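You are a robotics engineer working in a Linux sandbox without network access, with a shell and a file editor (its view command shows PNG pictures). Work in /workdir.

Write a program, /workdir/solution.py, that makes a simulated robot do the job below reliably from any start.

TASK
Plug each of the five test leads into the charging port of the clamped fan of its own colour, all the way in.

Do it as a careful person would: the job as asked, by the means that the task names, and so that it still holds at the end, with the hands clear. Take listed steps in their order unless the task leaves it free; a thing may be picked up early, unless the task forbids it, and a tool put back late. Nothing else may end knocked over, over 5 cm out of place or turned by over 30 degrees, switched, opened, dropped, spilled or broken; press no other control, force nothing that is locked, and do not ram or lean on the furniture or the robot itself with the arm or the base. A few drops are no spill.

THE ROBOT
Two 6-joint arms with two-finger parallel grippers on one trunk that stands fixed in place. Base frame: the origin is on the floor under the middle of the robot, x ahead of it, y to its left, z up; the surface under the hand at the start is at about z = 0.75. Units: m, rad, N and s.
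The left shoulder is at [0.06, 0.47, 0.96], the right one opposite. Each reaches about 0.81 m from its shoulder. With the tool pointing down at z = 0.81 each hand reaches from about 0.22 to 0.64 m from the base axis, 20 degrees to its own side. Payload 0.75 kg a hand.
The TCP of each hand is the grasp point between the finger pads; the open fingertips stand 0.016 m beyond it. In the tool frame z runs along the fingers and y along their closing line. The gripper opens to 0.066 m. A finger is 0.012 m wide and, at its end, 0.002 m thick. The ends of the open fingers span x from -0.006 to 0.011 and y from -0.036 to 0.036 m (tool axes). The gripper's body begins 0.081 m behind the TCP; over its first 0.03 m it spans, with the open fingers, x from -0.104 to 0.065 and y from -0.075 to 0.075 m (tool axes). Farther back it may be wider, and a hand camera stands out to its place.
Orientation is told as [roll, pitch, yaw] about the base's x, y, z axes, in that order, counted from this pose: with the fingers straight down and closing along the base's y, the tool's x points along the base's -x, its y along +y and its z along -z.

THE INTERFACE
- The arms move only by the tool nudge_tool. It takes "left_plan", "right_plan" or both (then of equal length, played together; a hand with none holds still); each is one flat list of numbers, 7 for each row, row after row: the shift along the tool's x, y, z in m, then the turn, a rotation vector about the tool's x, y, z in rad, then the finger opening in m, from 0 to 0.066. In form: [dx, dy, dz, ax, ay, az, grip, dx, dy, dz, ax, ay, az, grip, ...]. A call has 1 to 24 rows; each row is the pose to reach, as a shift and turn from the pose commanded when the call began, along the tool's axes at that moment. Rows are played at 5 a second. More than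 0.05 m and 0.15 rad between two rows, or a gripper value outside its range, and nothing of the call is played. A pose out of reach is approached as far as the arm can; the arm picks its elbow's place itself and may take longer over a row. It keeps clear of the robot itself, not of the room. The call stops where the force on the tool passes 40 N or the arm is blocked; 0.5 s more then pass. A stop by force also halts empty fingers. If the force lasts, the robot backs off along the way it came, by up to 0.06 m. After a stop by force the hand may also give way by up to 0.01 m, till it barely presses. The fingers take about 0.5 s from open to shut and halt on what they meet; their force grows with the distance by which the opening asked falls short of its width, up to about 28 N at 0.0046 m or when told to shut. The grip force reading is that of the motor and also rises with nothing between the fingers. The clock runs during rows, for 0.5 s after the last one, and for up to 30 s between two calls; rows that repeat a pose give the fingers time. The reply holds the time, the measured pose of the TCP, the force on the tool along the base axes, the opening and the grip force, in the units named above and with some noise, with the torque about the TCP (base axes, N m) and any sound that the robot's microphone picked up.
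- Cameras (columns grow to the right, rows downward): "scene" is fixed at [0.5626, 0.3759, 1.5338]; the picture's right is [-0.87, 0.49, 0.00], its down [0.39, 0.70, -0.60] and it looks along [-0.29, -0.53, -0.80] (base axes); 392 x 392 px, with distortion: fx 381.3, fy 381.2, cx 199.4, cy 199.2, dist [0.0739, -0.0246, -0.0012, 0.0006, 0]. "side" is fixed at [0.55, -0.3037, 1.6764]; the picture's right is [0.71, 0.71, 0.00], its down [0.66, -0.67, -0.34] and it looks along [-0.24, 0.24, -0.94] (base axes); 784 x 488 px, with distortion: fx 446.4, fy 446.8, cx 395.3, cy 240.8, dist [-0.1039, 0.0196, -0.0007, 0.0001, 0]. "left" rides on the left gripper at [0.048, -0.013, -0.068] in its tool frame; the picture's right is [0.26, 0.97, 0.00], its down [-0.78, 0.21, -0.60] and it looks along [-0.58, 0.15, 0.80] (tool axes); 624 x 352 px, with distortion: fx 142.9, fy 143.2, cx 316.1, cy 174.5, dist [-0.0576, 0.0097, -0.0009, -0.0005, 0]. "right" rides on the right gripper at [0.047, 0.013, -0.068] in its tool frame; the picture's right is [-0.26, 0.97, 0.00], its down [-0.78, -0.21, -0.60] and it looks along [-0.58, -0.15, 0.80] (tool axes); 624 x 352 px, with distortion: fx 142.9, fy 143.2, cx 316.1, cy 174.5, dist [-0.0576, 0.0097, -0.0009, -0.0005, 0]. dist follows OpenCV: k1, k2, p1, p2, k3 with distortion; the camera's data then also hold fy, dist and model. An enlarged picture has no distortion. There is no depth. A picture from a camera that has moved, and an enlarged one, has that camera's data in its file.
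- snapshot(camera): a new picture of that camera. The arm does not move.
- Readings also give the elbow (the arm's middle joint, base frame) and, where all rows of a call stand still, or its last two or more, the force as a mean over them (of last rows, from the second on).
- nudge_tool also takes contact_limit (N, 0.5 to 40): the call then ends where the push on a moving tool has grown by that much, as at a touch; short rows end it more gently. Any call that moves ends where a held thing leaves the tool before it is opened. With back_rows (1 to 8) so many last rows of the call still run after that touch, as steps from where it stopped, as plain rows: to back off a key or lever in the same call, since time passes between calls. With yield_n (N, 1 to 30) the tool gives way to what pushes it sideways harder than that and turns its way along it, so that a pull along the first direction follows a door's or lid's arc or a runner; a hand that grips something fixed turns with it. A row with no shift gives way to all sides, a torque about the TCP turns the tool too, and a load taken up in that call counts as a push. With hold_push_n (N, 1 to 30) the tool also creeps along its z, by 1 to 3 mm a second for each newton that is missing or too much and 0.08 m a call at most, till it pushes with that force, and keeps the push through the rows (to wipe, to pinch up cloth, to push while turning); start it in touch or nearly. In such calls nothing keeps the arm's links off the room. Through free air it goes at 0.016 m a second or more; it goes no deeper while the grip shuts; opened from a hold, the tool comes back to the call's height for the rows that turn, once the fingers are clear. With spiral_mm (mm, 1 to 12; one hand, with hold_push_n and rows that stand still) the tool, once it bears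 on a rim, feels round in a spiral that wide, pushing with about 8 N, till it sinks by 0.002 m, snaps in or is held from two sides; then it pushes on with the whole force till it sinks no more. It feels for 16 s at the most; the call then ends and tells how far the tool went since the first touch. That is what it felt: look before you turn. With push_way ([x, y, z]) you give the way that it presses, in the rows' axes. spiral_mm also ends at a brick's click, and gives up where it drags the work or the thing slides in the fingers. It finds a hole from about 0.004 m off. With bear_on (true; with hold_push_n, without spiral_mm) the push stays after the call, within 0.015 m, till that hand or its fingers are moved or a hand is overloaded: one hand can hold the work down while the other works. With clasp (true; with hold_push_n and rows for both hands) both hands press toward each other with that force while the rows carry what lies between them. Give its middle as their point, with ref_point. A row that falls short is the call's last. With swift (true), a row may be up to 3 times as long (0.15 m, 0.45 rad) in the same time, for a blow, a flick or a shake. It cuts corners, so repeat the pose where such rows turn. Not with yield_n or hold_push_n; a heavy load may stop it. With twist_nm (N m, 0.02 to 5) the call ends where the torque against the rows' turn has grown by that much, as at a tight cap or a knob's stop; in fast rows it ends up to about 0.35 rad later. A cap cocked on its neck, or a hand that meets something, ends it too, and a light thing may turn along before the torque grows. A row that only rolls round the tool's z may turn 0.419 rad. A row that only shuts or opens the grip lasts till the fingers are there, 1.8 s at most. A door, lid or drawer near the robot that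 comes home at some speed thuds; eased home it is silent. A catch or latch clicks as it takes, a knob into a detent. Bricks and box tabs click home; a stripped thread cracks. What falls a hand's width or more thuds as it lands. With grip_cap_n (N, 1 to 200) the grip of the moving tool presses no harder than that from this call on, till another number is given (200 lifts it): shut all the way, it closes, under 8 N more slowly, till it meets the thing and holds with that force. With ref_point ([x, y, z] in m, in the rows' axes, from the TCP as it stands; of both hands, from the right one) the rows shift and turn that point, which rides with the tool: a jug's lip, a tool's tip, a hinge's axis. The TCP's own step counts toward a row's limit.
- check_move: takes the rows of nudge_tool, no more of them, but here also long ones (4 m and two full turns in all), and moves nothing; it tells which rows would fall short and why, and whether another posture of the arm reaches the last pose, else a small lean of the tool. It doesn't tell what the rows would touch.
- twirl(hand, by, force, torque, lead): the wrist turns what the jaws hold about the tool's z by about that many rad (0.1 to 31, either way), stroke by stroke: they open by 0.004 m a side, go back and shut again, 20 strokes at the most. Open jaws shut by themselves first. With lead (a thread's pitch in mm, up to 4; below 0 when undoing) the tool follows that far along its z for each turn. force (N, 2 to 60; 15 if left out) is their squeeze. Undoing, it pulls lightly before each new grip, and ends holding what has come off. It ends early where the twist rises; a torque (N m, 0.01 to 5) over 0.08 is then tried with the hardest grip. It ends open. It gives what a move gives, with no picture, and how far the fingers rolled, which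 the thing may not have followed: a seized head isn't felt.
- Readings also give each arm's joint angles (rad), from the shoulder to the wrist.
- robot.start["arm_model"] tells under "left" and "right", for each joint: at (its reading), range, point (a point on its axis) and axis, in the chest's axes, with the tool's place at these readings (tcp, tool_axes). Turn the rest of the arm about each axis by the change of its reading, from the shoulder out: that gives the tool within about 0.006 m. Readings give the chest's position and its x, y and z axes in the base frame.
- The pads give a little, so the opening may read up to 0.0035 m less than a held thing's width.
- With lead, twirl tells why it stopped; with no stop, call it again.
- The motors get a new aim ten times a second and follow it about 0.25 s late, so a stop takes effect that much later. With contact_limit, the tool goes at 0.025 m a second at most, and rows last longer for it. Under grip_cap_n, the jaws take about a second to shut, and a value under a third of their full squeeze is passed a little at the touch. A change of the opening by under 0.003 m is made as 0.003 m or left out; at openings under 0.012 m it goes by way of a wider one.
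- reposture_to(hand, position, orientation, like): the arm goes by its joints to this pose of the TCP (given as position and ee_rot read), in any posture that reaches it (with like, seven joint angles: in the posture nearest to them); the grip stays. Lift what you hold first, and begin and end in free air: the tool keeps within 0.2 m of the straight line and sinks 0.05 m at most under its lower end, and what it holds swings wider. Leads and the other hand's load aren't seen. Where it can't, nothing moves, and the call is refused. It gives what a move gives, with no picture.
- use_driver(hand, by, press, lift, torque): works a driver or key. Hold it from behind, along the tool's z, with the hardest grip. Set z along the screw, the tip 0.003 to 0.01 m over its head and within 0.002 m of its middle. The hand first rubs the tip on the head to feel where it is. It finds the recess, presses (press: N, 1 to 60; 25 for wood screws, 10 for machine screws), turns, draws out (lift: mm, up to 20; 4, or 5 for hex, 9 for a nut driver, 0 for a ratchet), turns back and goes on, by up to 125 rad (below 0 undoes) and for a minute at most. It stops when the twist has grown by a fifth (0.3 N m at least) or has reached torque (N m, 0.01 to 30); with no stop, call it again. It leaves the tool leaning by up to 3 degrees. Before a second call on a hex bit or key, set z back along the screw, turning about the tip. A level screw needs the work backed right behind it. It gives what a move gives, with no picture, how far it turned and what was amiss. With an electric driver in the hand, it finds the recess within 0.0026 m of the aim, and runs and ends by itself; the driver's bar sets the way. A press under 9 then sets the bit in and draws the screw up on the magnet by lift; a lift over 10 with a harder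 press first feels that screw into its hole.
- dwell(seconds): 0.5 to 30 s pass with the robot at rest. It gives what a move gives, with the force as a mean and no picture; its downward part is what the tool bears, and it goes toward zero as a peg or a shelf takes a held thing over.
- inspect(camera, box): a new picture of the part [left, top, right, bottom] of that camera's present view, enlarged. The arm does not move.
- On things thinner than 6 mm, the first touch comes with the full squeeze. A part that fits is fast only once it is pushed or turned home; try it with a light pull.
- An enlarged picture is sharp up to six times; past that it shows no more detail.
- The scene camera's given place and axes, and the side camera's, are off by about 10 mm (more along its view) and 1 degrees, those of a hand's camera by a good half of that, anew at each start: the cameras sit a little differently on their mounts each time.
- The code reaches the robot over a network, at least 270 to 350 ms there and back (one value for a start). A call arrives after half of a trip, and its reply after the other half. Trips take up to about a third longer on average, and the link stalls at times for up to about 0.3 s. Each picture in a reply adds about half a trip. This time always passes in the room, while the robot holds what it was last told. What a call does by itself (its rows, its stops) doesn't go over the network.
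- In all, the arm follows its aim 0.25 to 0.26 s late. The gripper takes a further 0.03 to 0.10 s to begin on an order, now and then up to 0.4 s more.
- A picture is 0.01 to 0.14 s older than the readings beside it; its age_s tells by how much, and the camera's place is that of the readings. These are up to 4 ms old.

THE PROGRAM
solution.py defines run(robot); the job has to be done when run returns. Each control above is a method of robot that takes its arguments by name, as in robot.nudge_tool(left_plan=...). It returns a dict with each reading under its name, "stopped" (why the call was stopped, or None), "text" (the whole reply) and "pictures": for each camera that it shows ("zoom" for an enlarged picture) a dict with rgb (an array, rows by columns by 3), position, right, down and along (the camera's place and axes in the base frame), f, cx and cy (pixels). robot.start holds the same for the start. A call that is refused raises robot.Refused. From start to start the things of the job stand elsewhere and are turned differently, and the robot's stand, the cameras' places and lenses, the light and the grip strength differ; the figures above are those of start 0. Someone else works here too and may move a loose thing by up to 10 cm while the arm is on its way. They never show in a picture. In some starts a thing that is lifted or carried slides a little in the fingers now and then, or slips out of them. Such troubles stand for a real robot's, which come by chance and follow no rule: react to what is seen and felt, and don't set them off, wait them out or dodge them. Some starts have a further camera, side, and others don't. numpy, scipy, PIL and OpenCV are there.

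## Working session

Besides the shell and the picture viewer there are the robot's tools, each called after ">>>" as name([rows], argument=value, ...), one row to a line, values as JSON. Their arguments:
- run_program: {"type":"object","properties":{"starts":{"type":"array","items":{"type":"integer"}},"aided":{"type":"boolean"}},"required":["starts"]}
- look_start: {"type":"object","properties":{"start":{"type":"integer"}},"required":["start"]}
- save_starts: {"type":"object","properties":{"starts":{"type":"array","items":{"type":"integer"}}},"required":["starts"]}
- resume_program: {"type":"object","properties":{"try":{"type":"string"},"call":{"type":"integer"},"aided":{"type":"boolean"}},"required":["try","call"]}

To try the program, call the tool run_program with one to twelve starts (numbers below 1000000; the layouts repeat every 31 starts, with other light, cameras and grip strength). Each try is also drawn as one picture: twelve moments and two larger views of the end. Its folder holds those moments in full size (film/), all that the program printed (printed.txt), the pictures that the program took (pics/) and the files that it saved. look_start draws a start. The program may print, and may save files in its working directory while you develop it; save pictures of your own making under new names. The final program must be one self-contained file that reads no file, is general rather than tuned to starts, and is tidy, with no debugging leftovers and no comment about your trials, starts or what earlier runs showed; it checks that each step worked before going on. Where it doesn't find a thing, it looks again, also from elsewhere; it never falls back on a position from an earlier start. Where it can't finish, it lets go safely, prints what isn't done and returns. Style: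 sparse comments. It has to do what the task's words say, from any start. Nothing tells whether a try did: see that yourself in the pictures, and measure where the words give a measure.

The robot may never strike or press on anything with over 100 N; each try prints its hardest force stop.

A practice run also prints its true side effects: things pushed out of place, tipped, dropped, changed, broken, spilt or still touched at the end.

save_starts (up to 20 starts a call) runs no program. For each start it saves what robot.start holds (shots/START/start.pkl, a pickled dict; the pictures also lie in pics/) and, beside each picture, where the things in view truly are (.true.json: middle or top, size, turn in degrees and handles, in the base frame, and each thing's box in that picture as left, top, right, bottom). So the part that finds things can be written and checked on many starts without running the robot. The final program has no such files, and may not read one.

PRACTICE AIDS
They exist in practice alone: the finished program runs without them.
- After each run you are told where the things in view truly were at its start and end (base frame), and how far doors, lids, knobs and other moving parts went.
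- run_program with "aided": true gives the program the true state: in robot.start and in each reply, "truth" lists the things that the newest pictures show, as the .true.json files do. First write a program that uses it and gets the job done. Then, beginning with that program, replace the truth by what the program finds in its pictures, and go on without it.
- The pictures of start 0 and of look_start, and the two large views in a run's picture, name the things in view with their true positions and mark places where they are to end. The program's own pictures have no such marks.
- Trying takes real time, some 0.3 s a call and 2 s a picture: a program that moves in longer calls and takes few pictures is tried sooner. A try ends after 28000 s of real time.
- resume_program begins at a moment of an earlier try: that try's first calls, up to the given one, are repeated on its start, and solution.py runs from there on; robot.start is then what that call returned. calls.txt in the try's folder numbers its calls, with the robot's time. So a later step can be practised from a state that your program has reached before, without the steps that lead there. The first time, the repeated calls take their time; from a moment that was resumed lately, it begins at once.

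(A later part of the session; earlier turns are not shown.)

```bash
cd /workdir && cat src/a_geom.py src/b_arm.py
```

```text
"""Plugs five coloured test leads into the charging ports of the clamped fans of the same colour."""
import copy
import itertools

import cv2
import numpy as np
from scipy.optimize import linear_sum_assignment
from scipy.spatial.transform import Rotation

X, Y, Z = np.eye(3)
FINGERS_DOWN = np.diag([-1.0, 1.0, -1.0])
JOINTS = [0, 1, 3, 4, 5, 6]
STIFFNESS = np.array([75, 230, 170, 50, 120, 10.0])
OPEN = 0.066
FINGERTIP = np.array([0.0025, 0, 0.016])
TABLE, CLEAR_HEIGHT = 0.75, 0.88
PITCH = -0.35

# Sizes of the equipment.
PORT_HALF, PORT_RIM = np.array([0.0048, 0.00185]), 0.00073
PORT_HEIGHT, PORT_PITCH, HANDLE_TOP = 0.0665, 0.08, 0.082
TIP, TIP_CHAMFER = np.array([0.0065, 0.0083, 0.0026]), np.array([0.00186, 0.00084, 0.00084])
BODY, BODY_ROUND = np.array([0.024, 0.0125, 0.0085]), 0.002
RELIEF = 0.007
PLUG_MIDDLE = -(TIP[0] + BODY[0] / 2) * X

GROMMET, CORD = np.array([0.05, 0.02, -0.0585]), 0.225

# Lowest and highest redness, blueness and brightness of each colour.
COLOURS = {"pink": [(0.11, -0.17, -0.7), (1.5, 0.17, 3)],
           "yellow": [(-0.07, -4, -0.6), (0.7, -0.28, 3)],
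           "blue": [(-1.5, 0.11, -0.45), (-0.07, 1.5, 3)],
           "white": [(-0.1, -0.1, 0.2), (0.1, 0.1, 3)],
           "black": [(-0.11, -0.06, -1.8), (0.1, 0.16, 0.0)]}


# ---------------------------------------------------------------- geometry

def turn(vector):
    return cv2.Rodrigues(np.asarray(vector, float))[0]


def pose(rotation=np.eye(3), position=(0, 0, 0)):
    T = np.eye(4)
    T[:3, :3], T[:3, 3] = rotation, position
    return T


def twist(v):
    return pose(turn(v[3:6]), v[:3])


def inverse(T):
    return pose(T[:3, :3].T, -T[:3, :3].T @ T[:3, 3])


def apply(T, points):
    return np.asarray(points, float) @ T[:3, :3].T + T[:3, 3]


def difference(A, B):
    """Shift and turn, in base axes, from pose A to pose B."""
    return np.r_[B[:3, 3] - A[:3, 3], Rotation.from_matrix(B[:3, :3] @ A[:3, :3].T).as_rotvec()]


def moved(T, step):
    return pose(turn(step[3:6]) @ T[:3, :3] if len(step) > 3 else T[:3, :3], T[:3, 3] + step[:3])


def heading(T):
    return np.arctan2(T[1, 0], T[0, 0])


def norm(v):
    return float(np.linalg.norm(v))


def attitude(pitch, yaw=0.0):
    return turn(yaw * Z) @ turn(pitch * Y) @ FINGERS_DOWN


def fit(residuals, x, mean, sigma, rounds=5, soft=2.0):
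    """Robust Gauss-Newton fit with a Gaussian prior. Returns the estimate and its covariance."""
    x, sigma = np.array(x, float), np.asarray(sigma, float)
    for _ in range(rounds):
        r = residuals(x)
        J = np.array([residuals(x + 1e-3 * step) - r for step in np.diag(sigma)]).T * 1e3
        weights = 1 / (1 + (r / soft) ** 2)
        information = J.T @ (weights[:, None] * J) + np.eye(len(x))
        x -= sigma * np.linalg.solve(information, J.T @ (weights * r) + (x - mean) / sigma)
    return x, np.linalg.inv(information) * np.outer(sigma, sigma)


class View:
    """A picture, its lens, and the camera's pose as the motors read it."""

    def __init__(self, picture):
        self.rgb = np.asarray(picture["rgb"], np.float32)
        self.f = np.array([picture["f"], picture.get("fy", picture["f"])], float)
        self.c = np.array([picture["cx"], picture["cy"]], float)
        self.dist = picture.get("dist")
        axes = np.array([picture["right"], picture["down"], picture["along"]], float).T
        self.read = pose(Rotation.from_matrix(axes).as_matrix(), picture["position"])
        self.size = np.array(self.rgb.shape[1::-1])

    def project(self, points):
        """Pixels of points given in the camera's frame."""
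        xy = points[..., :2] / np.maximum(points[..., 2:], 1e-4)
        if self.dist is not None:
            k1, k2, p1, p2 = self.dist[:4]
            x, y = xy[..., 0], xy[..., 1]
            r2 = np.minimum(x * x + y * y, 9.0)
            k = 1 + k1 * r2 + k2 * r2 * r2
            xy = np.stack([x * k + 2 * p1 * x * y + p2 * (r2 + 2 * x * x),
                           y * k + p1 * (r2 + 2 * y * y) + 2 * p2 * x * y], -1)
        return xy * self.f + self.c

    def at(self, joints, width):
        """This lens with the arm in another posture."""
        view = copy.copy(self)
        view.joints, view.width = joints, width
        return view

    def holds(self, uv, margin=0):
        return np.all((uv >= margin) & (uv <= self.size - 1 - margin), -1)

    def sample(self, uv, image=None):
        uv = np.asarray(uv, np.float32)
        return cv2.remap(self.rgb if image is None else image, uv[..., 0], uv[..., 1], cv2.INTER_LINEAR,
                         borderMode=cv2.BORDER_REPLICATE)


def hull(uv):
    return cv2.convexHull(uv.astype(np.float32), returnPoints=False).ravel()


def depth_in(polygon, uv):
    """How far each pixel lies inside a convex polygon; negative outside."""
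    edges = np.roll(polygon, -1, 0) - polygon
    normals = np.stack([-edges[:, 1], edges[:, 0]], 1) / (np.linalg.norm(edges, axis=1)[:, None] + 1e-9)
    normals *= np.sign(((polygon.mean(0) - polygon) * normals).sum(1))[:, None]
    return (uv @ normals.T - (polygon * normals).sum(1)).min(-1)


def outline(view, corners, spacing):
    """Points along the silhouette of a convex solid: mixing weights of its corners, and outward normals."""
    uv = view.project(corners)
    ring = hull(uv)
    ends = np.roll(ring, -1)
    lengths = np.linalg.norm(uv[ends] - uv[ring], axis=1)
    stations = np.r_[0, np.cumsum(lengths)]
    along = np.arange(spacing / 2, stations[-1], spacing)
    edge = np.searchsorted(stations, along) - 1
    share = (along - stations[edge]) / lengths[edge]
    a, b = ring[edge], ends[edge]
    share = share / corners[b, 2] / (share / corners[b, 2] + (1 - share) / corners[a, 2])
    weights = np.zeros((len(along), len(corners)))
    weights[np.arange(len(along)), a] = 1 - share
    weights[np.arange(len(along)), b] = share
    tangents = (uv[b] - uv[a]) / lengths[edge, None]
    normals = np.stack([tangents[:, 1], -tangents[:, 0]], 1)
    normals *= np.sign(((uv[a] - uv[ring].mean(0)) * normals).sum(1))[:, None]
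    return weights, normals


def profiles(view, image, uv, normals, reach, width=2):
    """Image values along each normal at half-pixel steps, averaged a little along the edge."""
    offsets = np.arange(-reach, reach + 0.01, 0.5)
    line = uv[:, None] + offsets[:, None] * normals[:, None]
    tangents = normals[:, None, ::-1] * [1, -1]
    return offsets, np.mean([view.sample(line + t * tangents, image) for t in range(-width, width + 1)], 0)


def peaks(offsets, strength):
    """Sub-sample place and height of the highest value in each row."""
    rows = np.arange(len(strength))
    best = np.clip(strength.argmax(1), 1, len(offsets) - 2)
    left, mid, right = (strength[rows, best + k] for k in (-1, 0, 1))
    shift = np.clip(0.5 * (left - right) / np.minimum(left - 2 * mid + right, -1e-9), -1, 1)
    return offsets[best] + shift * (offsets[1] - offsets[0]), mid


# ---------------------------------------------------------------- arms

class Chain:
    """Kinematics of one arm."""

    def __init__(self, start, side):
        model = start["arm_model"][side]
        chest = np.array(start["chest position"], float)
        self.rest = np.array(model["at"])[JOINTS]
        self.points = np.array(model["point"])[JOINTS] + chest
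        self.axes = np.array([axis / norm(axis) for axis in np.array(model["axis"])[JOINTS]])
        self.home = pose(Rotation.from_matrix(np.transpose(model["tool_axes"])).as_matrix(), model["tcp"] + chest)

    def stretch(self, tool):
        """The wrist's distance from the shoulder at this pose, as a share of the arm's full length."""
        shoulder, elbow, wrist = self.points[[1, 2, 4]]
        return norm(apply(tool @ inverse(self.home), wrist) - shoulder) / (norm(elbow - shoulder) + norm(wrist - elbow))

    def links(self, joints):
        frames = [np.eye(4)]
        for axis, point, angle in zip(self.axes, self.points, joints - self.rest):
            R = turn(axis * angle)
            frames.append(frames[-1] @ pose(R, point - R @ point))
        return frames

    def tool(self, joints):
        return self.links(joints)[-1] @ self.home

    def jacobian(self, joints, point=(0, 0, 0)):
        """Motion of a point of the tool, and the tool's turn, for each joint."""
        frames = self.links(joints)
        axes = np.array([T[:3, :3] @ axis for T, axis in zip(frames, self.axes)])
        pivots = np.array([apply(T, p) for T, p in zip(frames, self.points)])
        return np.vstack([np.cross(axes, apply(frames[-1] @ self.home, point) - pivots).T, axes.T])

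    def solve(self, target, joints):
        joints = np.array(joints, float)
        for _ in range(40):
            error = difference(self.tool(joints), target)
            if np.abs(error).max() < 1e-6:
                break
            J = self.jacobian(joints)
            step = np.linalg.solve(J.T @ J + 1e-7 * np.eye(6), J.T @ error)
            joints += step * min(1, 0.3 / np.abs(step).max())
        return joints


class Arm:
    """An arm and its camera. `read` and `aim` are as the motors have them; all other poses are calibrated."""

    def __init__(self, robot, side):
        self.robot, self.side = robot, side
        self.sign = 1 if side == "left" else -1
        self.chain = Chain(robot.start, side)
        self.offsets = np.zeros(6)
        self.take(robot.start)
        self.aim, self.grip = self.read, OPEN
        self.sounds = ""
        self.lens = View(robot.start["pictures"][side])
        self.mount = inverse(self.read) @ self.lens.read
        self.mounts_read = [self.mount]

    def take(self, reply):
        side = self.side
        self.reply = reply
        self.read = pose(Rotation.from_euler("xyz", reply[side + "_ee_rot"]).as_matrix() @ FINGERS_DOWN,
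                         reply[side + "_position"])
        self.joints = self.chain.solve(self.read, np.array(reply[side + "_joint angles"])[JOINTS])
        self.width = reply[side + "_width"]
        self.force = np.array(reply.get(side + "_mean force", reply[side + "_wrist_force"]), float)

    @property
    def tool(self):
        return self.chain.tool(self.joints + self.offsets)

    def camera(self, view=None):
        return self.chain.tool((self.joints if view is None else view.joints) + self.offsets) @ self.mount

    def joints_for(self, target):
        return self.chain.solve(target, self.joints + self.offsets) - self.offsets

    def rows(self, aims):
        steps = [difference(np.eye(4), inverse(self.aim) @ T) for T in aims]
        return {self.side + "_plan": [float(x) for step in steps for x in (*step, self.grip)]}

    def play(self, aims, **options):
        """Commands the poses in turn. False if the arm was stopped or fell short."""
        for first in range(0, len(aims), 24):
            part = aims[first:first + 24]
            self.take(self.robot.nudge_tool(**self.rows(part), **options))
            self.sounds += "".join(line for line in self.reply["text"].splitlines() if line.startswith("heard"))
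            if self.reply["stopped"] or "out of reach" in self.reply["text"]:
                self.aim = self.read
                return False
            self.aim = part[-1]
        return True

    def path(self, aims, pace):
        poses, last = [], self.aim
        for aim in aims:
            step = difference(last, aim)
            count = int(max(norm(step[:3]) / pace, norm(step[3:]) / min(0.12, 8 * pace))) + 1
            poses += [moved(last, step * k / count) for k in range(1, count + 1)]
            last = aim
        return poses

    def go(self, *targets, pace=0.035, rest=0, **options):
        poses = self.path([self.chain.tool(self.joints_for(T)) for T in targets], pace)
        return self.play(poses + poses[-1:] * rest, **options)

    def shift(self, step, pace=0.01, rest=0, **options):
        poses = self.path([moved(self.aim, np.asarray(step, float))], pace)
        return self.play(poses + poses[-1:] * rest, **options)

    def steer(self, target, point, way, advance, push=0.0):
        """One short step along `way` that keeps a point of the tool on its line to the target.

        `push` adds that many newtons along the way, without bending the soft joints off the line."""
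        error = difference(self.tool @ pose(position=point), target @ pose(position=point))
        across = error[:3] - way * (error[:3] @ way)
        J = self.chain.jacobian(self.joints + self.offsets, point)
        wanted = np.r_[0.7 * across + advance * way, 0.3 * error[3:]]
        step = np.linalg.solve(J.T @ J + 1e-5 * np.eye(6), J.T @ wanted) + J[:3].T @ way * push / STIFFNESS
        poses = self.path([self.chain.tool(self.chain.solve(self.aim, self.joints) + step)], 0.003)
        return self.play(poses + poses[-1:])

    def relax(self):
        self.play(self.path([self.read], 0.008))

        self.grip = opening
        self.play([self.aim] * 2)

    def look(self, at=None, zoom=6.0):
        """A picture; enlarged around the point `at` if one is given."""
        if at is None:
            reply = self.robot.snapshot(camera=self.side)
        else:
            half = self.lens.size / zoom / 2
            middle = np.clip(self.lens.project(apply(inverse(self.camera()), at)), half, self.lens.size - half)
            corner = np.round(middle - half)
            box = np.r_[corner, np.minimum(corner + np.round(2 * half), self.lens.size)]
            reply = self.robot.inspect(camera=self.side, box=[int(edge) for edge in box])
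        view = View(next(iter(reply["pictures"].values())))
        self.mounts_read.append(inverse(self.read) @ view.read)
        mount = np.median(self.mounts_read, 0)
        mount[:3, :3] = Rotation.from_matrix(mount[:3, :3]).as_matrix()
        view.joints = self.chain.solve(view.read @ inverse(mount), self.joints)
        view.width = self.width
        return view


# ---------------------------------------------------------------- fingers

def finger(width, sign, length=0.03):
    """Corners of the end of a finger, in the tool's frame."""
    tip = np.array([[0.005, 0, 0], [-0.005, 0, 0], [0.005, 0.0016, 0], [-0.005, 0.0016, 0]])
    taper = np.array([[0.194, 0.096, -1], [-0.351, 0.096, -1], [0.194, 0.45, -1], [-0.351, 0.45, -1]])
    return (np.vstack([tip, tip + length * taper]) + FINGERTIP + [0, width / 2, 0]) * [1, sign, 1]


def finger_edges(view, mount, spacing):
    """Points of the fingertips' silhouettes in the tool's frame, and their normals in the picture."""
    points, normals = [], []
    for sign in (-1, 1):
        corners = finger(view.width, sign)
        weights, outward = outline(view, apply(inverse(mount), corners), spacing)
        near_tip = (weights @ corners)[:, 2] > FINGERTIP[2] - 0.022
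        points.append((weights @ corners)[near_tip])
        normals.append(outward[near_tip])
    return np.vstack(points), np.vstack(normals)


def fit_mount(views, nominal):
    """The camera's true place on the hand, from the fingers' outlines, and the share of them that fits."""
    images = [np.sqrt(view.rgb[..., 1]) for view in views]
    across, along = np.arange(-0.01, 0.0101, 0.001), np.arange(-0.021, 0.0211, 0.003)
    shifts = np.array(list(itertools.product(across, across, along)))
    scores = np.zeros(len(shifts))
    for view, image in zip(views, images):
        points, normals = finger_edges(view, nominal, 10)
        uv = view.project(apply(inverse(nominal), points) - shifts[:, None])
        blurred = cv2.GaussianBlur(image, (0, 0), 2.5)
        step = view.sample(uv + 5 * normals, blurred) - view.sample(uv - 5 * normals, blurred)
        scores += (np.maximum(np.clip(step, 0, 1.5), np.clip(-step, 0, 1.0)) * view.holds(uv, 5)).sum(1)
    x = np.r_[shifts[scores.argmax()], 0, 0, 0]
    for reach in (10, 5, 3):
        edges = []
        for view, image in zip(views, images):
            points, normals = finger_edges(view, nominal @ twist(x), 4)
            uv = view.project(apply(inverse(nominal @ twist(x)), points))
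            offsets, values = profiles(view, cv2.GaussianBlur(image, (0, 0), 0.8), uv, normals, reach)
            slope = np.gradient(values, axis=1)
            found = uv + peaks(offsets, np.maximum(slope, -0.6 * slope))[0][:, None] * normals
            seen = view.holds(uv, reach)
            edges.append((view, points[seen], normals[seen], found[seen]))

        def residuals(x):
            T = inverse(nominal @ twist(x))
            return np.concatenate([((v.project(apply(T, p)) - uv) * n).sum(1) for v, p, n, uv in edges])

        x, _ = fit(residuals, x, 0, [0.004, 0.004, 0.008, 0.007, 0.007, 0.007], soft=reach / 4)
    return nominal @ twist(x), np.mean(np.abs(residuals(x)) < 1)
```

```bash
cd /workdir && cat src/c_port.py src/d_survey.py src/e_plug.py src/f_find.py
```

```text
# ---------------------------------------------------------------- ports

def find_port(view, camera, centre, search):
    """The port near `centre` (both in the fixture's frame): its pixel, apparent scale and contrast, or None."""
    step = 0.00015 if search < 0.008 else 0.00025
    n = int((search + 0.008) / step)
    ys, zs = np.meshgrid(*[np.arange(-n, n + 1) * step] * 2)
    to_camera = inverse(camera)
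    uv = view.project(apply(to_camera, centre + ys[..., None] * Y + zs[..., None] * Z))
    grey = cv2.GaussianBlur(view.rgb.mean(2), (0, 0), 0.7)
    flat = view.sample(uv, grey)
    allowed = cv2.erode(view.holds(uv, 1).astype(np.uint8), np.ones((int(0.006 / step), int(0.012 / step)), np.uint8))
    allowed = (allowed > 0) & (np.hypot(ys, zs) <= search)
    best = (0.0,)
    for scale in (0.86, 0.93, 1.0, 1.07, 1.15) if search >= 0.008 else (1.0,):
        a, b = PORT_HALF * scale / step
        odd = lambda size: int(size / 2) * 2 + 1
        inner = np.log(cv2.blur(flat ** 2, (odd(1.8 * a), odd(1.5 * b))) ** 0.5 + 12)
        rim = PORT_RIM * scale / step
        level = np.log(cv2.blur(flat, (odd(1.8 * a), odd(0.6 * rim))) + 12)
        upright = np.log(cv2.blur(flat, (odd(0.6 * rim), odd(1.5 * b))) + 12)
        sides = [np.roll(level, s * round(b + rim / 2), 0) for s in (-1, 1)]
        sides += [np.roll(upright, s * round(a + rim / 2), 1) for s in (-1, 1)]
        score = np.where(allowed, 0.7 * np.min(sides, 0) + 0.3 * np.mean(sides, 0) - inner, 0)
        row, column = np.unravel_index(score.argmax(), score.shape)
        best = max(best, (score[row, column], row, column, a, b))
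    if best[0] < 0.42:
        return None
    score, row, column, a, b = best
    middle, half = np.array([column, row], float), np.array([a, b])
    for axis in (0, 1, 0, 1):
        lo, hi = np.round(middle[1 - axis] + np.array([-0.65, 0.65]) * half[1 - axis]).astype(int)
        slope = np.gradient((flat if axis == 0 else flat.T)[lo:hi + 1].mean(0))
        edges = []
        for sign in (-1, 1):
            near = round(middle[axis] + sign * half[axis]) + np.arange(-round(0.0007 / step), round(0.0005 / step) + 1)[::sign] * sign
            edges.append(peaks(near.astype(float), sign * slope[np.clip(near, 0, 2 * n)][None])[0][0])
        middle[axis], half[axis] = np.mean(edges), (edges[1] - edges[0]) / 2
    spot = centre + np.r_[0, (middle - n) * step]
    return view.project(apply(to_camera, spot)), half * step / PORT_HALF, score, spot


class Survey:
    """The row of ports as one arm sees it. Fitting it also calibrates that arm's joints and camera."""

    SIGMA = np.r_[0.02, 0.012, 0.012, 0.045, 0.035, 0.045, [0.0006] * 3, [0.002] * 3,
                  0.05, 0.05, 0.0004, 0.08, [0.0003] * 15]

    def __init__(self, arm, overview, ports):
        self.arm, self.mount = arm, arm.mount
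        self.x = self.prior = np.r_[np.zeros(12), ports.mean(0), np.zeros(16)]
        pixels = overview.project(apply(inverse(arm.camera(overview)), ports))
        self.sightings = [(overview, index, uv, 6.0) for index, uv in enumerate(pixels)]
        self.refit()

    @property
    def frame(self):
        """The fixture's frame: at the middle port, x into it, z up."""
        return pose(turn(self.x[15] * Z), self.x[12:15])

    def port(self, index, x=None):
        """A port's pose: x points into it, z up."""
        x = self.x if x is None else x
        offset = (index - 2) * PORT_PITCH * Y + x[16 + 3 * index:19 + 3 * index]
        return pose(turn(x[15] * Z), x[12:15]) @ pose(position=offset)

    def camera(self, view, x):
        return self.arm.chain.tool(view.joints + x[:6]) @ self.mount @ twist(x[6:12])

    def doubt(self, view, index):
        """How far from its expected place, within the fan's face, the port may appear in this view."""
        def seen(x):
            return apply(inverse(self.camera(view, x)), self.port(index, x)[:3, 3])

        camera = inverse(self.port(index)) @ self.camera(view, self.x)

        def on_face(x):
            ray = camera[:3, :3] @ seen(x)
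            return (camera[:3, 3] - ray * camera[0, 3] / ray[0])[1:]

        J = np.array([on_face(self.x + step) for step in 1e-6 * np.eye(len(self.x))]).T * 1e6
        return np.sqrt(np.linalg.eigvalsh(J @ self.covariance @ J.T).max())

    def hidden(self, view, index):
        camera = self.camera(view, self.x)
        rim = apply(self.port(index), [[0, y, z] for y in (-0.0065, 0, 0.0065) for z in (-0.003, 0.003)])
        uv = view.project(apply(inverse(camera), rim))
        return not (view.holds(uv) & clear_of(finger_shapes(view, self.arm.mount), uv, 0)).all()

    def sight(self, view, index, noise=1.0):
        """Looks for a port in a view and takes it into the fit if it agrees with the rest."""
        if self.hidden(view, index):
            return False
        search = min(0.035, 0.0015 + 3 * self.doubt(view, index))
        found = find_port(view, inverse(self.port(index)) @ self.camera(view, self.x), np.zeros(3), search)
        if found is None:
            return False
        self.sightings.append((view, index, found[0], noise))
        self.refit()
        return True

    def residuals(self, x):
        cameras = {id(view): inverse(self.camera(view, x)) for view, *_ in self.sightings}
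        ports = [self.port(index, x)[:3, 3] for index in range(5)]
        return np.concatenate([(view.project(apply(cameras[id(view)], ports[index])) - uv) / noise
                               for view, index, uv, noise in self.sightings])

    def refit(self):
        self.x, self.covariance = fit(self.residuals, self.x, self.prior, self.SIGMA, 1, soft=1000)
        self.x, self.covariance = fit(self.residuals, self.x, self.prior, self.SIGMA, 2, soft=3)
        self.arm.offsets, self.arm.mount = self.x[:6], self.mount @ twist(self.x[6:12])

    def agreeing(self):
        """How many close sightings the fit explains."""
        return int(np.sum(np.linalg.norm(self.residuals(self.x).reshape(-1, 2)[5:], axis=1) < 3))


# ---------------------------------------------------------------- plugs
# A plug's frame lies in the middle of its metal end, x pointing out of it, z across its flat side.

def plug_parts():
    """Corners of the body, the metal tip and the strain relief."""
    signs = np.array(list(itertools.product((-1, 1), repeat=3)))
    octant = np.array([v for v in itertools.product(range(5), repeat=3) if sum(v) == 4])
    rounded = BODY / 2 - BODY_ROUND + BODY_ROUND * octant / np.linalg.norm(octant, axis=1)[:, None]
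    body = (signs[:, None] * rounded).reshape(-1, 3) + PLUG_MIDDLE
    section = signs[:4] * (Y + Z)
    tip = np.vstack([section * TIP / 2 - TIP[0] * X, section * TIP / 2 - TIP_CHAMFER[0] * X,
                     section * (TIP / 2 - TIP_CHAMFER)])
    angles = np.arange(16) * np.pi / 8
    ring = np.c_[np.zeros(16), np.cos(angles), np.sin(angles)]
    relief = np.vstack([ring * 0.003, ring * 0.00225 - RELIEF * X]) - (TIP[0] + BODY[0]) * X
    return body, tip, relief


def plug_edges(view, T, spacing):
    """Points of the visible outline of a plug at pose T in the camera's frame, and their normals in the picture."""
    parts = plug_parts()
    body, _, relief = (uv[hull(uv)] for uv in (view.project(apply(T, corners)) for corners in parts))
    edges = []
    for corners, cover in zip(parts, (relief, body, None)):
        weights, normals = outline(view, apply(T, corners), spacing)
        points = weights @ corners
        if cover is None:
            keep = weights[:, :16].any(1) & weights[:, 16:].any(1)
        else:
            keep = depth_in(cover, view.project(apply(T, points))) < -0.0004 * view.f[0] / T[2, 3]
        edges.append(np.c_[points, normals][keep])
    return np.hsplit(np.vstack(edges), [3])


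def clear_of(shapes, uv, margin):
    clear = np.ones(uv.shape[:-1], bool)
    for shape in shapes:
        clear &= depth_in(shape, uv) < -margin
    return clear


def search_plug(view, T, trials, blockers):
    """Of the trial twists of a plug about its middle, the one whose outline lies best on the picture's edges."""
    scale = view.f[0] / T[2, 3] / 1000
    image = cv2.GaussianBlur(np.sqrt(view.rgb), (0, 0), 0.2 * scale + 0.4)
    points, normals = plug_edges(view, T, 0.7 * scale)
    poses = [T @ pose(position=PLUG_MIDDLE) @ twist(trial) @ pose(position=-PLUG_MIDDLE) for trial in trials]
    uv = view.project(np.array([apply(P, points) for P in poses]))
    gap = (0.35 * scale + 0.5) * normals
    step = np.linalg.norm(view.sample(uv + gap, image) - view.sample(uv - gap, image), axis=2)
    usable = view.holds(uv, 2) & clear_of(blockers, uv, 0.2 * scale)
    return poses[np.where(usable, np.minimum(step, 2.0), 0.7).mean(1).argmax()]


def fit_plug(view, T, expected, sigma, blockers):
    """Fits a plug's outline, starting at T. Poses are in the camera's frame; sigma is in the plug's.

    Returns the pose and the share of the outline that was found."""
    image = cv2.GaussianBlur(np.sqrt(view.rgb), (0, 0), 0.8)
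    scale = view.f[0] / T[2, 3] / 1000
    middle = pose(position=PLUG_MIDDLE)
    x = difference(np.eye(4), inverse(expected @ middle) @ T @ middle)
    for reach in np.array([0.7, 0.5, 0.3, 0.2]) * scale + 1:
        points, normals = plug_edges(view, T, 0.2 * scale + 1)
        uv = view.project(apply(T, points))
        usable = view.holds(uv, reach) & clear_of(blockers, uv, 0.2 * scale)
        if usable.sum() < 20:
            return T, 0.0
        points, normals, uv = points[usable], normals[usable], uv[usable]
        offsets, values = profiles(view, image, uv, normals, round(reach))
        shift, strength = peaks(offsets, np.linalg.norm(np.gradient(values, axis=1), axis=2))
        found = uv + shift[:, None] * normals
        trust = np.clip(strength / 0.2, 0, 1)

        def residuals(x):
            uv = view.project(apply(expected @ middle @ twist(x), points - PLUG_MIDDLE))
            return ((uv - found) * normals).sum(1) * trust / 2

        x, _ = fit(residuals, x, 0, sigma, 3, soft=max(0.35, reach / 10))
        T = expected @ middle @ twist(x) @ inverse(middle)
    return T, float(np.mean((np.abs(residuals(x)) < 0.5 * trust) & (trust > 0.4)))


def finger_shapes(view, mount, signs=(-1, 1)):
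    shapes = [view.project(apply(inverse(mount), finger(view.width, sign, 0.055))) for sign in signs]
    return [uv[hull(uv)] for uv in shapes]


def plug_in_hand(view, mount, expected):
    """The held plug's pose in the tool's frame, and the share of its outline that was found."""
    blockers = finger_shapes(view, mount, [np.sign(mount[1, 3])])
    T = inverse(mount) @ expected
    trials = [np.array([x, 0, z, 0, pitch, 0]) for x in np.arange(-0.008, 0.0081, 0.0007)
              for z in np.arange(-0.0045, 0.0031, 0.0015) for pitch in np.arange(-0.4, 0.41, 0.1)]
    found, share = fit_plug(view, search_plug(view, T, trials, blockers), T,
                            [0.004, 0.0003, 0.002, 0.02, 0.15, 0.02], blockers)
    return mount @ found, share


# ---------------------------------------------------------------- colours and overviews

def tones(rgb, level):
    """Logarithmic redness, blueness and brightness against the given level."""
    red, green, blue = np.moveaxis(np.log(rgb + 10), -1, 0)
    return np.stack([red - green, blue - green, green - np.log(level + 10)], -1)


def likeness(tone, colour):
    low, high = COLOURS[colour]
    inside = np.minimum(tone - low, high - tone) / [0.08, 0.08, 0.25]
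    return np.clip(inside + 0.5, 0, 1).prod(-1).astype(np.float32)


def top_view(view, camera, xs, ys, height):
    """The picture laid onto a level plane (rows along x), and the pixel that each point came from."""
    points = np.stack(np.broadcast_arrays(xs[:, None], ys, height), -1)
    seen = apply(inverse(camera), points)
    uv = view.project(seen)
    uv[seen[..., 2] < 0.3 * np.linalg.norm(seen, axis=-1)] = -9
    return view.sample(uv), uv


def find_fans(view, camera):
    """The fans' colours from right to left and the rough places of their ports, or None."""
    step = 0.003
    xs, ys = np.arange(0.22, 0.72, step), np.arange(-0.42, 0.42, step)
    rgb, uv = top_view(view, camera, xs, ys, TABLE + HANDLE_TOP)
    tone = tones(rgb, np.median(view.rgb[:view.size[1] // 3, :, 1]))
    maps = []
    for colour in COLOURS:
        like = likeness(tone, colour) * view.holds(uv)
        handle = cv2.blur(like, (8, 13), anchor=(4, 0))
        ahead = np.maximum(cv2.blur(like, (8, 6), anchor=(4, 5)), 1.5 * cv2.blur(like, (8, 24), anchor=(4, 23)))
        flanks = (np.roll(handle, 13, 1) + np.roll(handle, -13, 1)) / 2
        maps.append(np.maximum(handle - 0.5 * np.roll(ahead, 4, 0) - 0.5 * flanks, 0))
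    maps = np.array(maps)
    near = np.array([cv2.dilate(m, np.ones((3, 3), np.uint8)) for m in maps])
    best = (0.0,)
    for scale, yaw in itertools.product(np.arange(0.8, 1.25, 0.06), np.arange(-0.36, 0.37, 0.06)):
        places = np.round(np.outer(np.arange(-2, 3), [-np.sin(yaw), np.cos(yaw)]) * scale * PORT_PITCH / step).astype(int)
        stack = np.array([np.roll(near, -place, (1, 2)) for place in places])
        total = stack.max(0).sum(0) + stack.max(1).sum(0)
        middle = np.unravel_index(total.argmax(), total.shape)
        table = stack[:, :, middle[0], middle[1]]
        order = linear_sum_assignment(-table)[1]
        if table[range(5), order].sum() > best[0]:
            best = (table[range(5), order].sum(), table[range(5), order].min(), order, places + middle)
    if best[0] == 0 or best[1] < 0.15:
        return None
    ports = []
    for index, (row, column) in zip(*best[2:]):
        rows, columns = np.indices(maps[index].shape)
        weights = maps[index] ** 6 * (np.hypot(rows - row, columns - column) < 6)
        ports.append([np.average(xs[rows], weights=weights), np.average(ys[columns], weights=weights),
                      TABLE + PORT_HEIGHT])
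    return [list(COLOURS)[index] for index in best[2]], np.array(ports), best[1]


class TableMap:
    """The table in front of the fans, from above, in the fixture's frame."""

    STEP = 0.0015

    def __init__(self, view, camera, mount):
        self.xs, self.ys = np.arange(-0.21, 0.1, self.STEP), np.arange(-0.36, 0.36, self.STEP)
        height = 0.005 - PORT_HEIGHT
        rgb, uv = top_view(view, camera, self.xs, self.ys, height)
        points = np.stack(np.broadcast_arrays(self.xs[:, None], self.ys, height), -1)
        rays = points - camera[:3, 3]
        at_face = camera[:3, 3] - rays * camera[0, 3] / np.maximum(rays[..., :1], 1e-3)
        behind_fans = (points[..., 0] > 0) & (at_face[..., 2] > -0.019) & (np.abs(at_face[..., 1]) < 0.24)
        in_box = (points[..., 0] > GROMMET[0] - 0.003) & (np.abs(points[..., 1]) < 0.23)
        in_tool = rays @ camera[:3, :3] @ mount[:3, :3].T
        edge = FINGERTIP + 0.008 * X - mount[:3, 3]
        behind_hand = in_tool[..., 0] * edge[2] < in_tool[..., 2] * edge[0]
        self.seen = view.holds(uv) & ~(behind_fans | in_box | behind_hand)
        work = self.seen & (points[..., 0] > -0.12) & (np.abs(points[..., 1]) < 0.25)
        tone = tones(rgb, np.median(rgb[work, 1]) if work.any() else 128)
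        self.like = {colour: likeness(tone, colour) * self.seen for colour in COLOURS}

    def plugs(self, colour, count=3):
        """Likely places of a plug, best first, as (score, pose); its direction may be reversed."""
        xs, ys = np.mgrid[-14:15, -14:15] * self.STEP
        yaws, scores = np.arange(-8, 8) * np.pi / 16, []
        for yaw in yaws:
            along, across = xs * np.cos(yaw) + ys * np.sin(yaw), ys * np.cos(yaw) - xs * np.sin(yaw)
            strips = [(np.abs(along) < 0.011) & (np.abs(across - offset) < half)
                      for offset, half in ((0, 0.0052), (-0.0125, 0.003), (0.0125, 0.003))]
            body, *flanks = (cv2.filter2D(self.like[colour], -1, strip / strip.sum()) for strip in strips)
            scores.append(body - 0.5 * np.max(flanks, 0) - 0.5 * np.mean(flanks, 0))
        score, best = np.max(scores, 0), np.argmax(scores, 0)
        found = []
        for _ in range(count):
            row, column = np.unravel_index(score.argmax(), score.shape)
            if score[row, column] < 0.3:
                break
            middle = pose(turn(yaws[best[row, column]] * Z), (self.xs[row], self.ys[column], BODY[2] / 2 - PORT_HEIGHT))
            found.append((score[row, column], middle @ pose(position=-PLUG_MIDDLE)))
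            cv2.circle(score, (int(column), int(row)), 14, 0, -1)
        return found

    def cords(self):
        """How much of each colour (rows) leaves each grommet (columns)."""
        rows = (self.xs > GROMMET[0] - 0.04) & (self.xs < GROMMET[0] - 0.008)
        return np.array([[self.like[colour][rows][:, np.abs(self.ys - grommet(index)[1]) < 0.008].max(1).mean()
                          for index in range(5)] for colour in COLOURS])


def grommet(index):
    return GROMMET + (index - 2) * PORT_PITCH * Y
```

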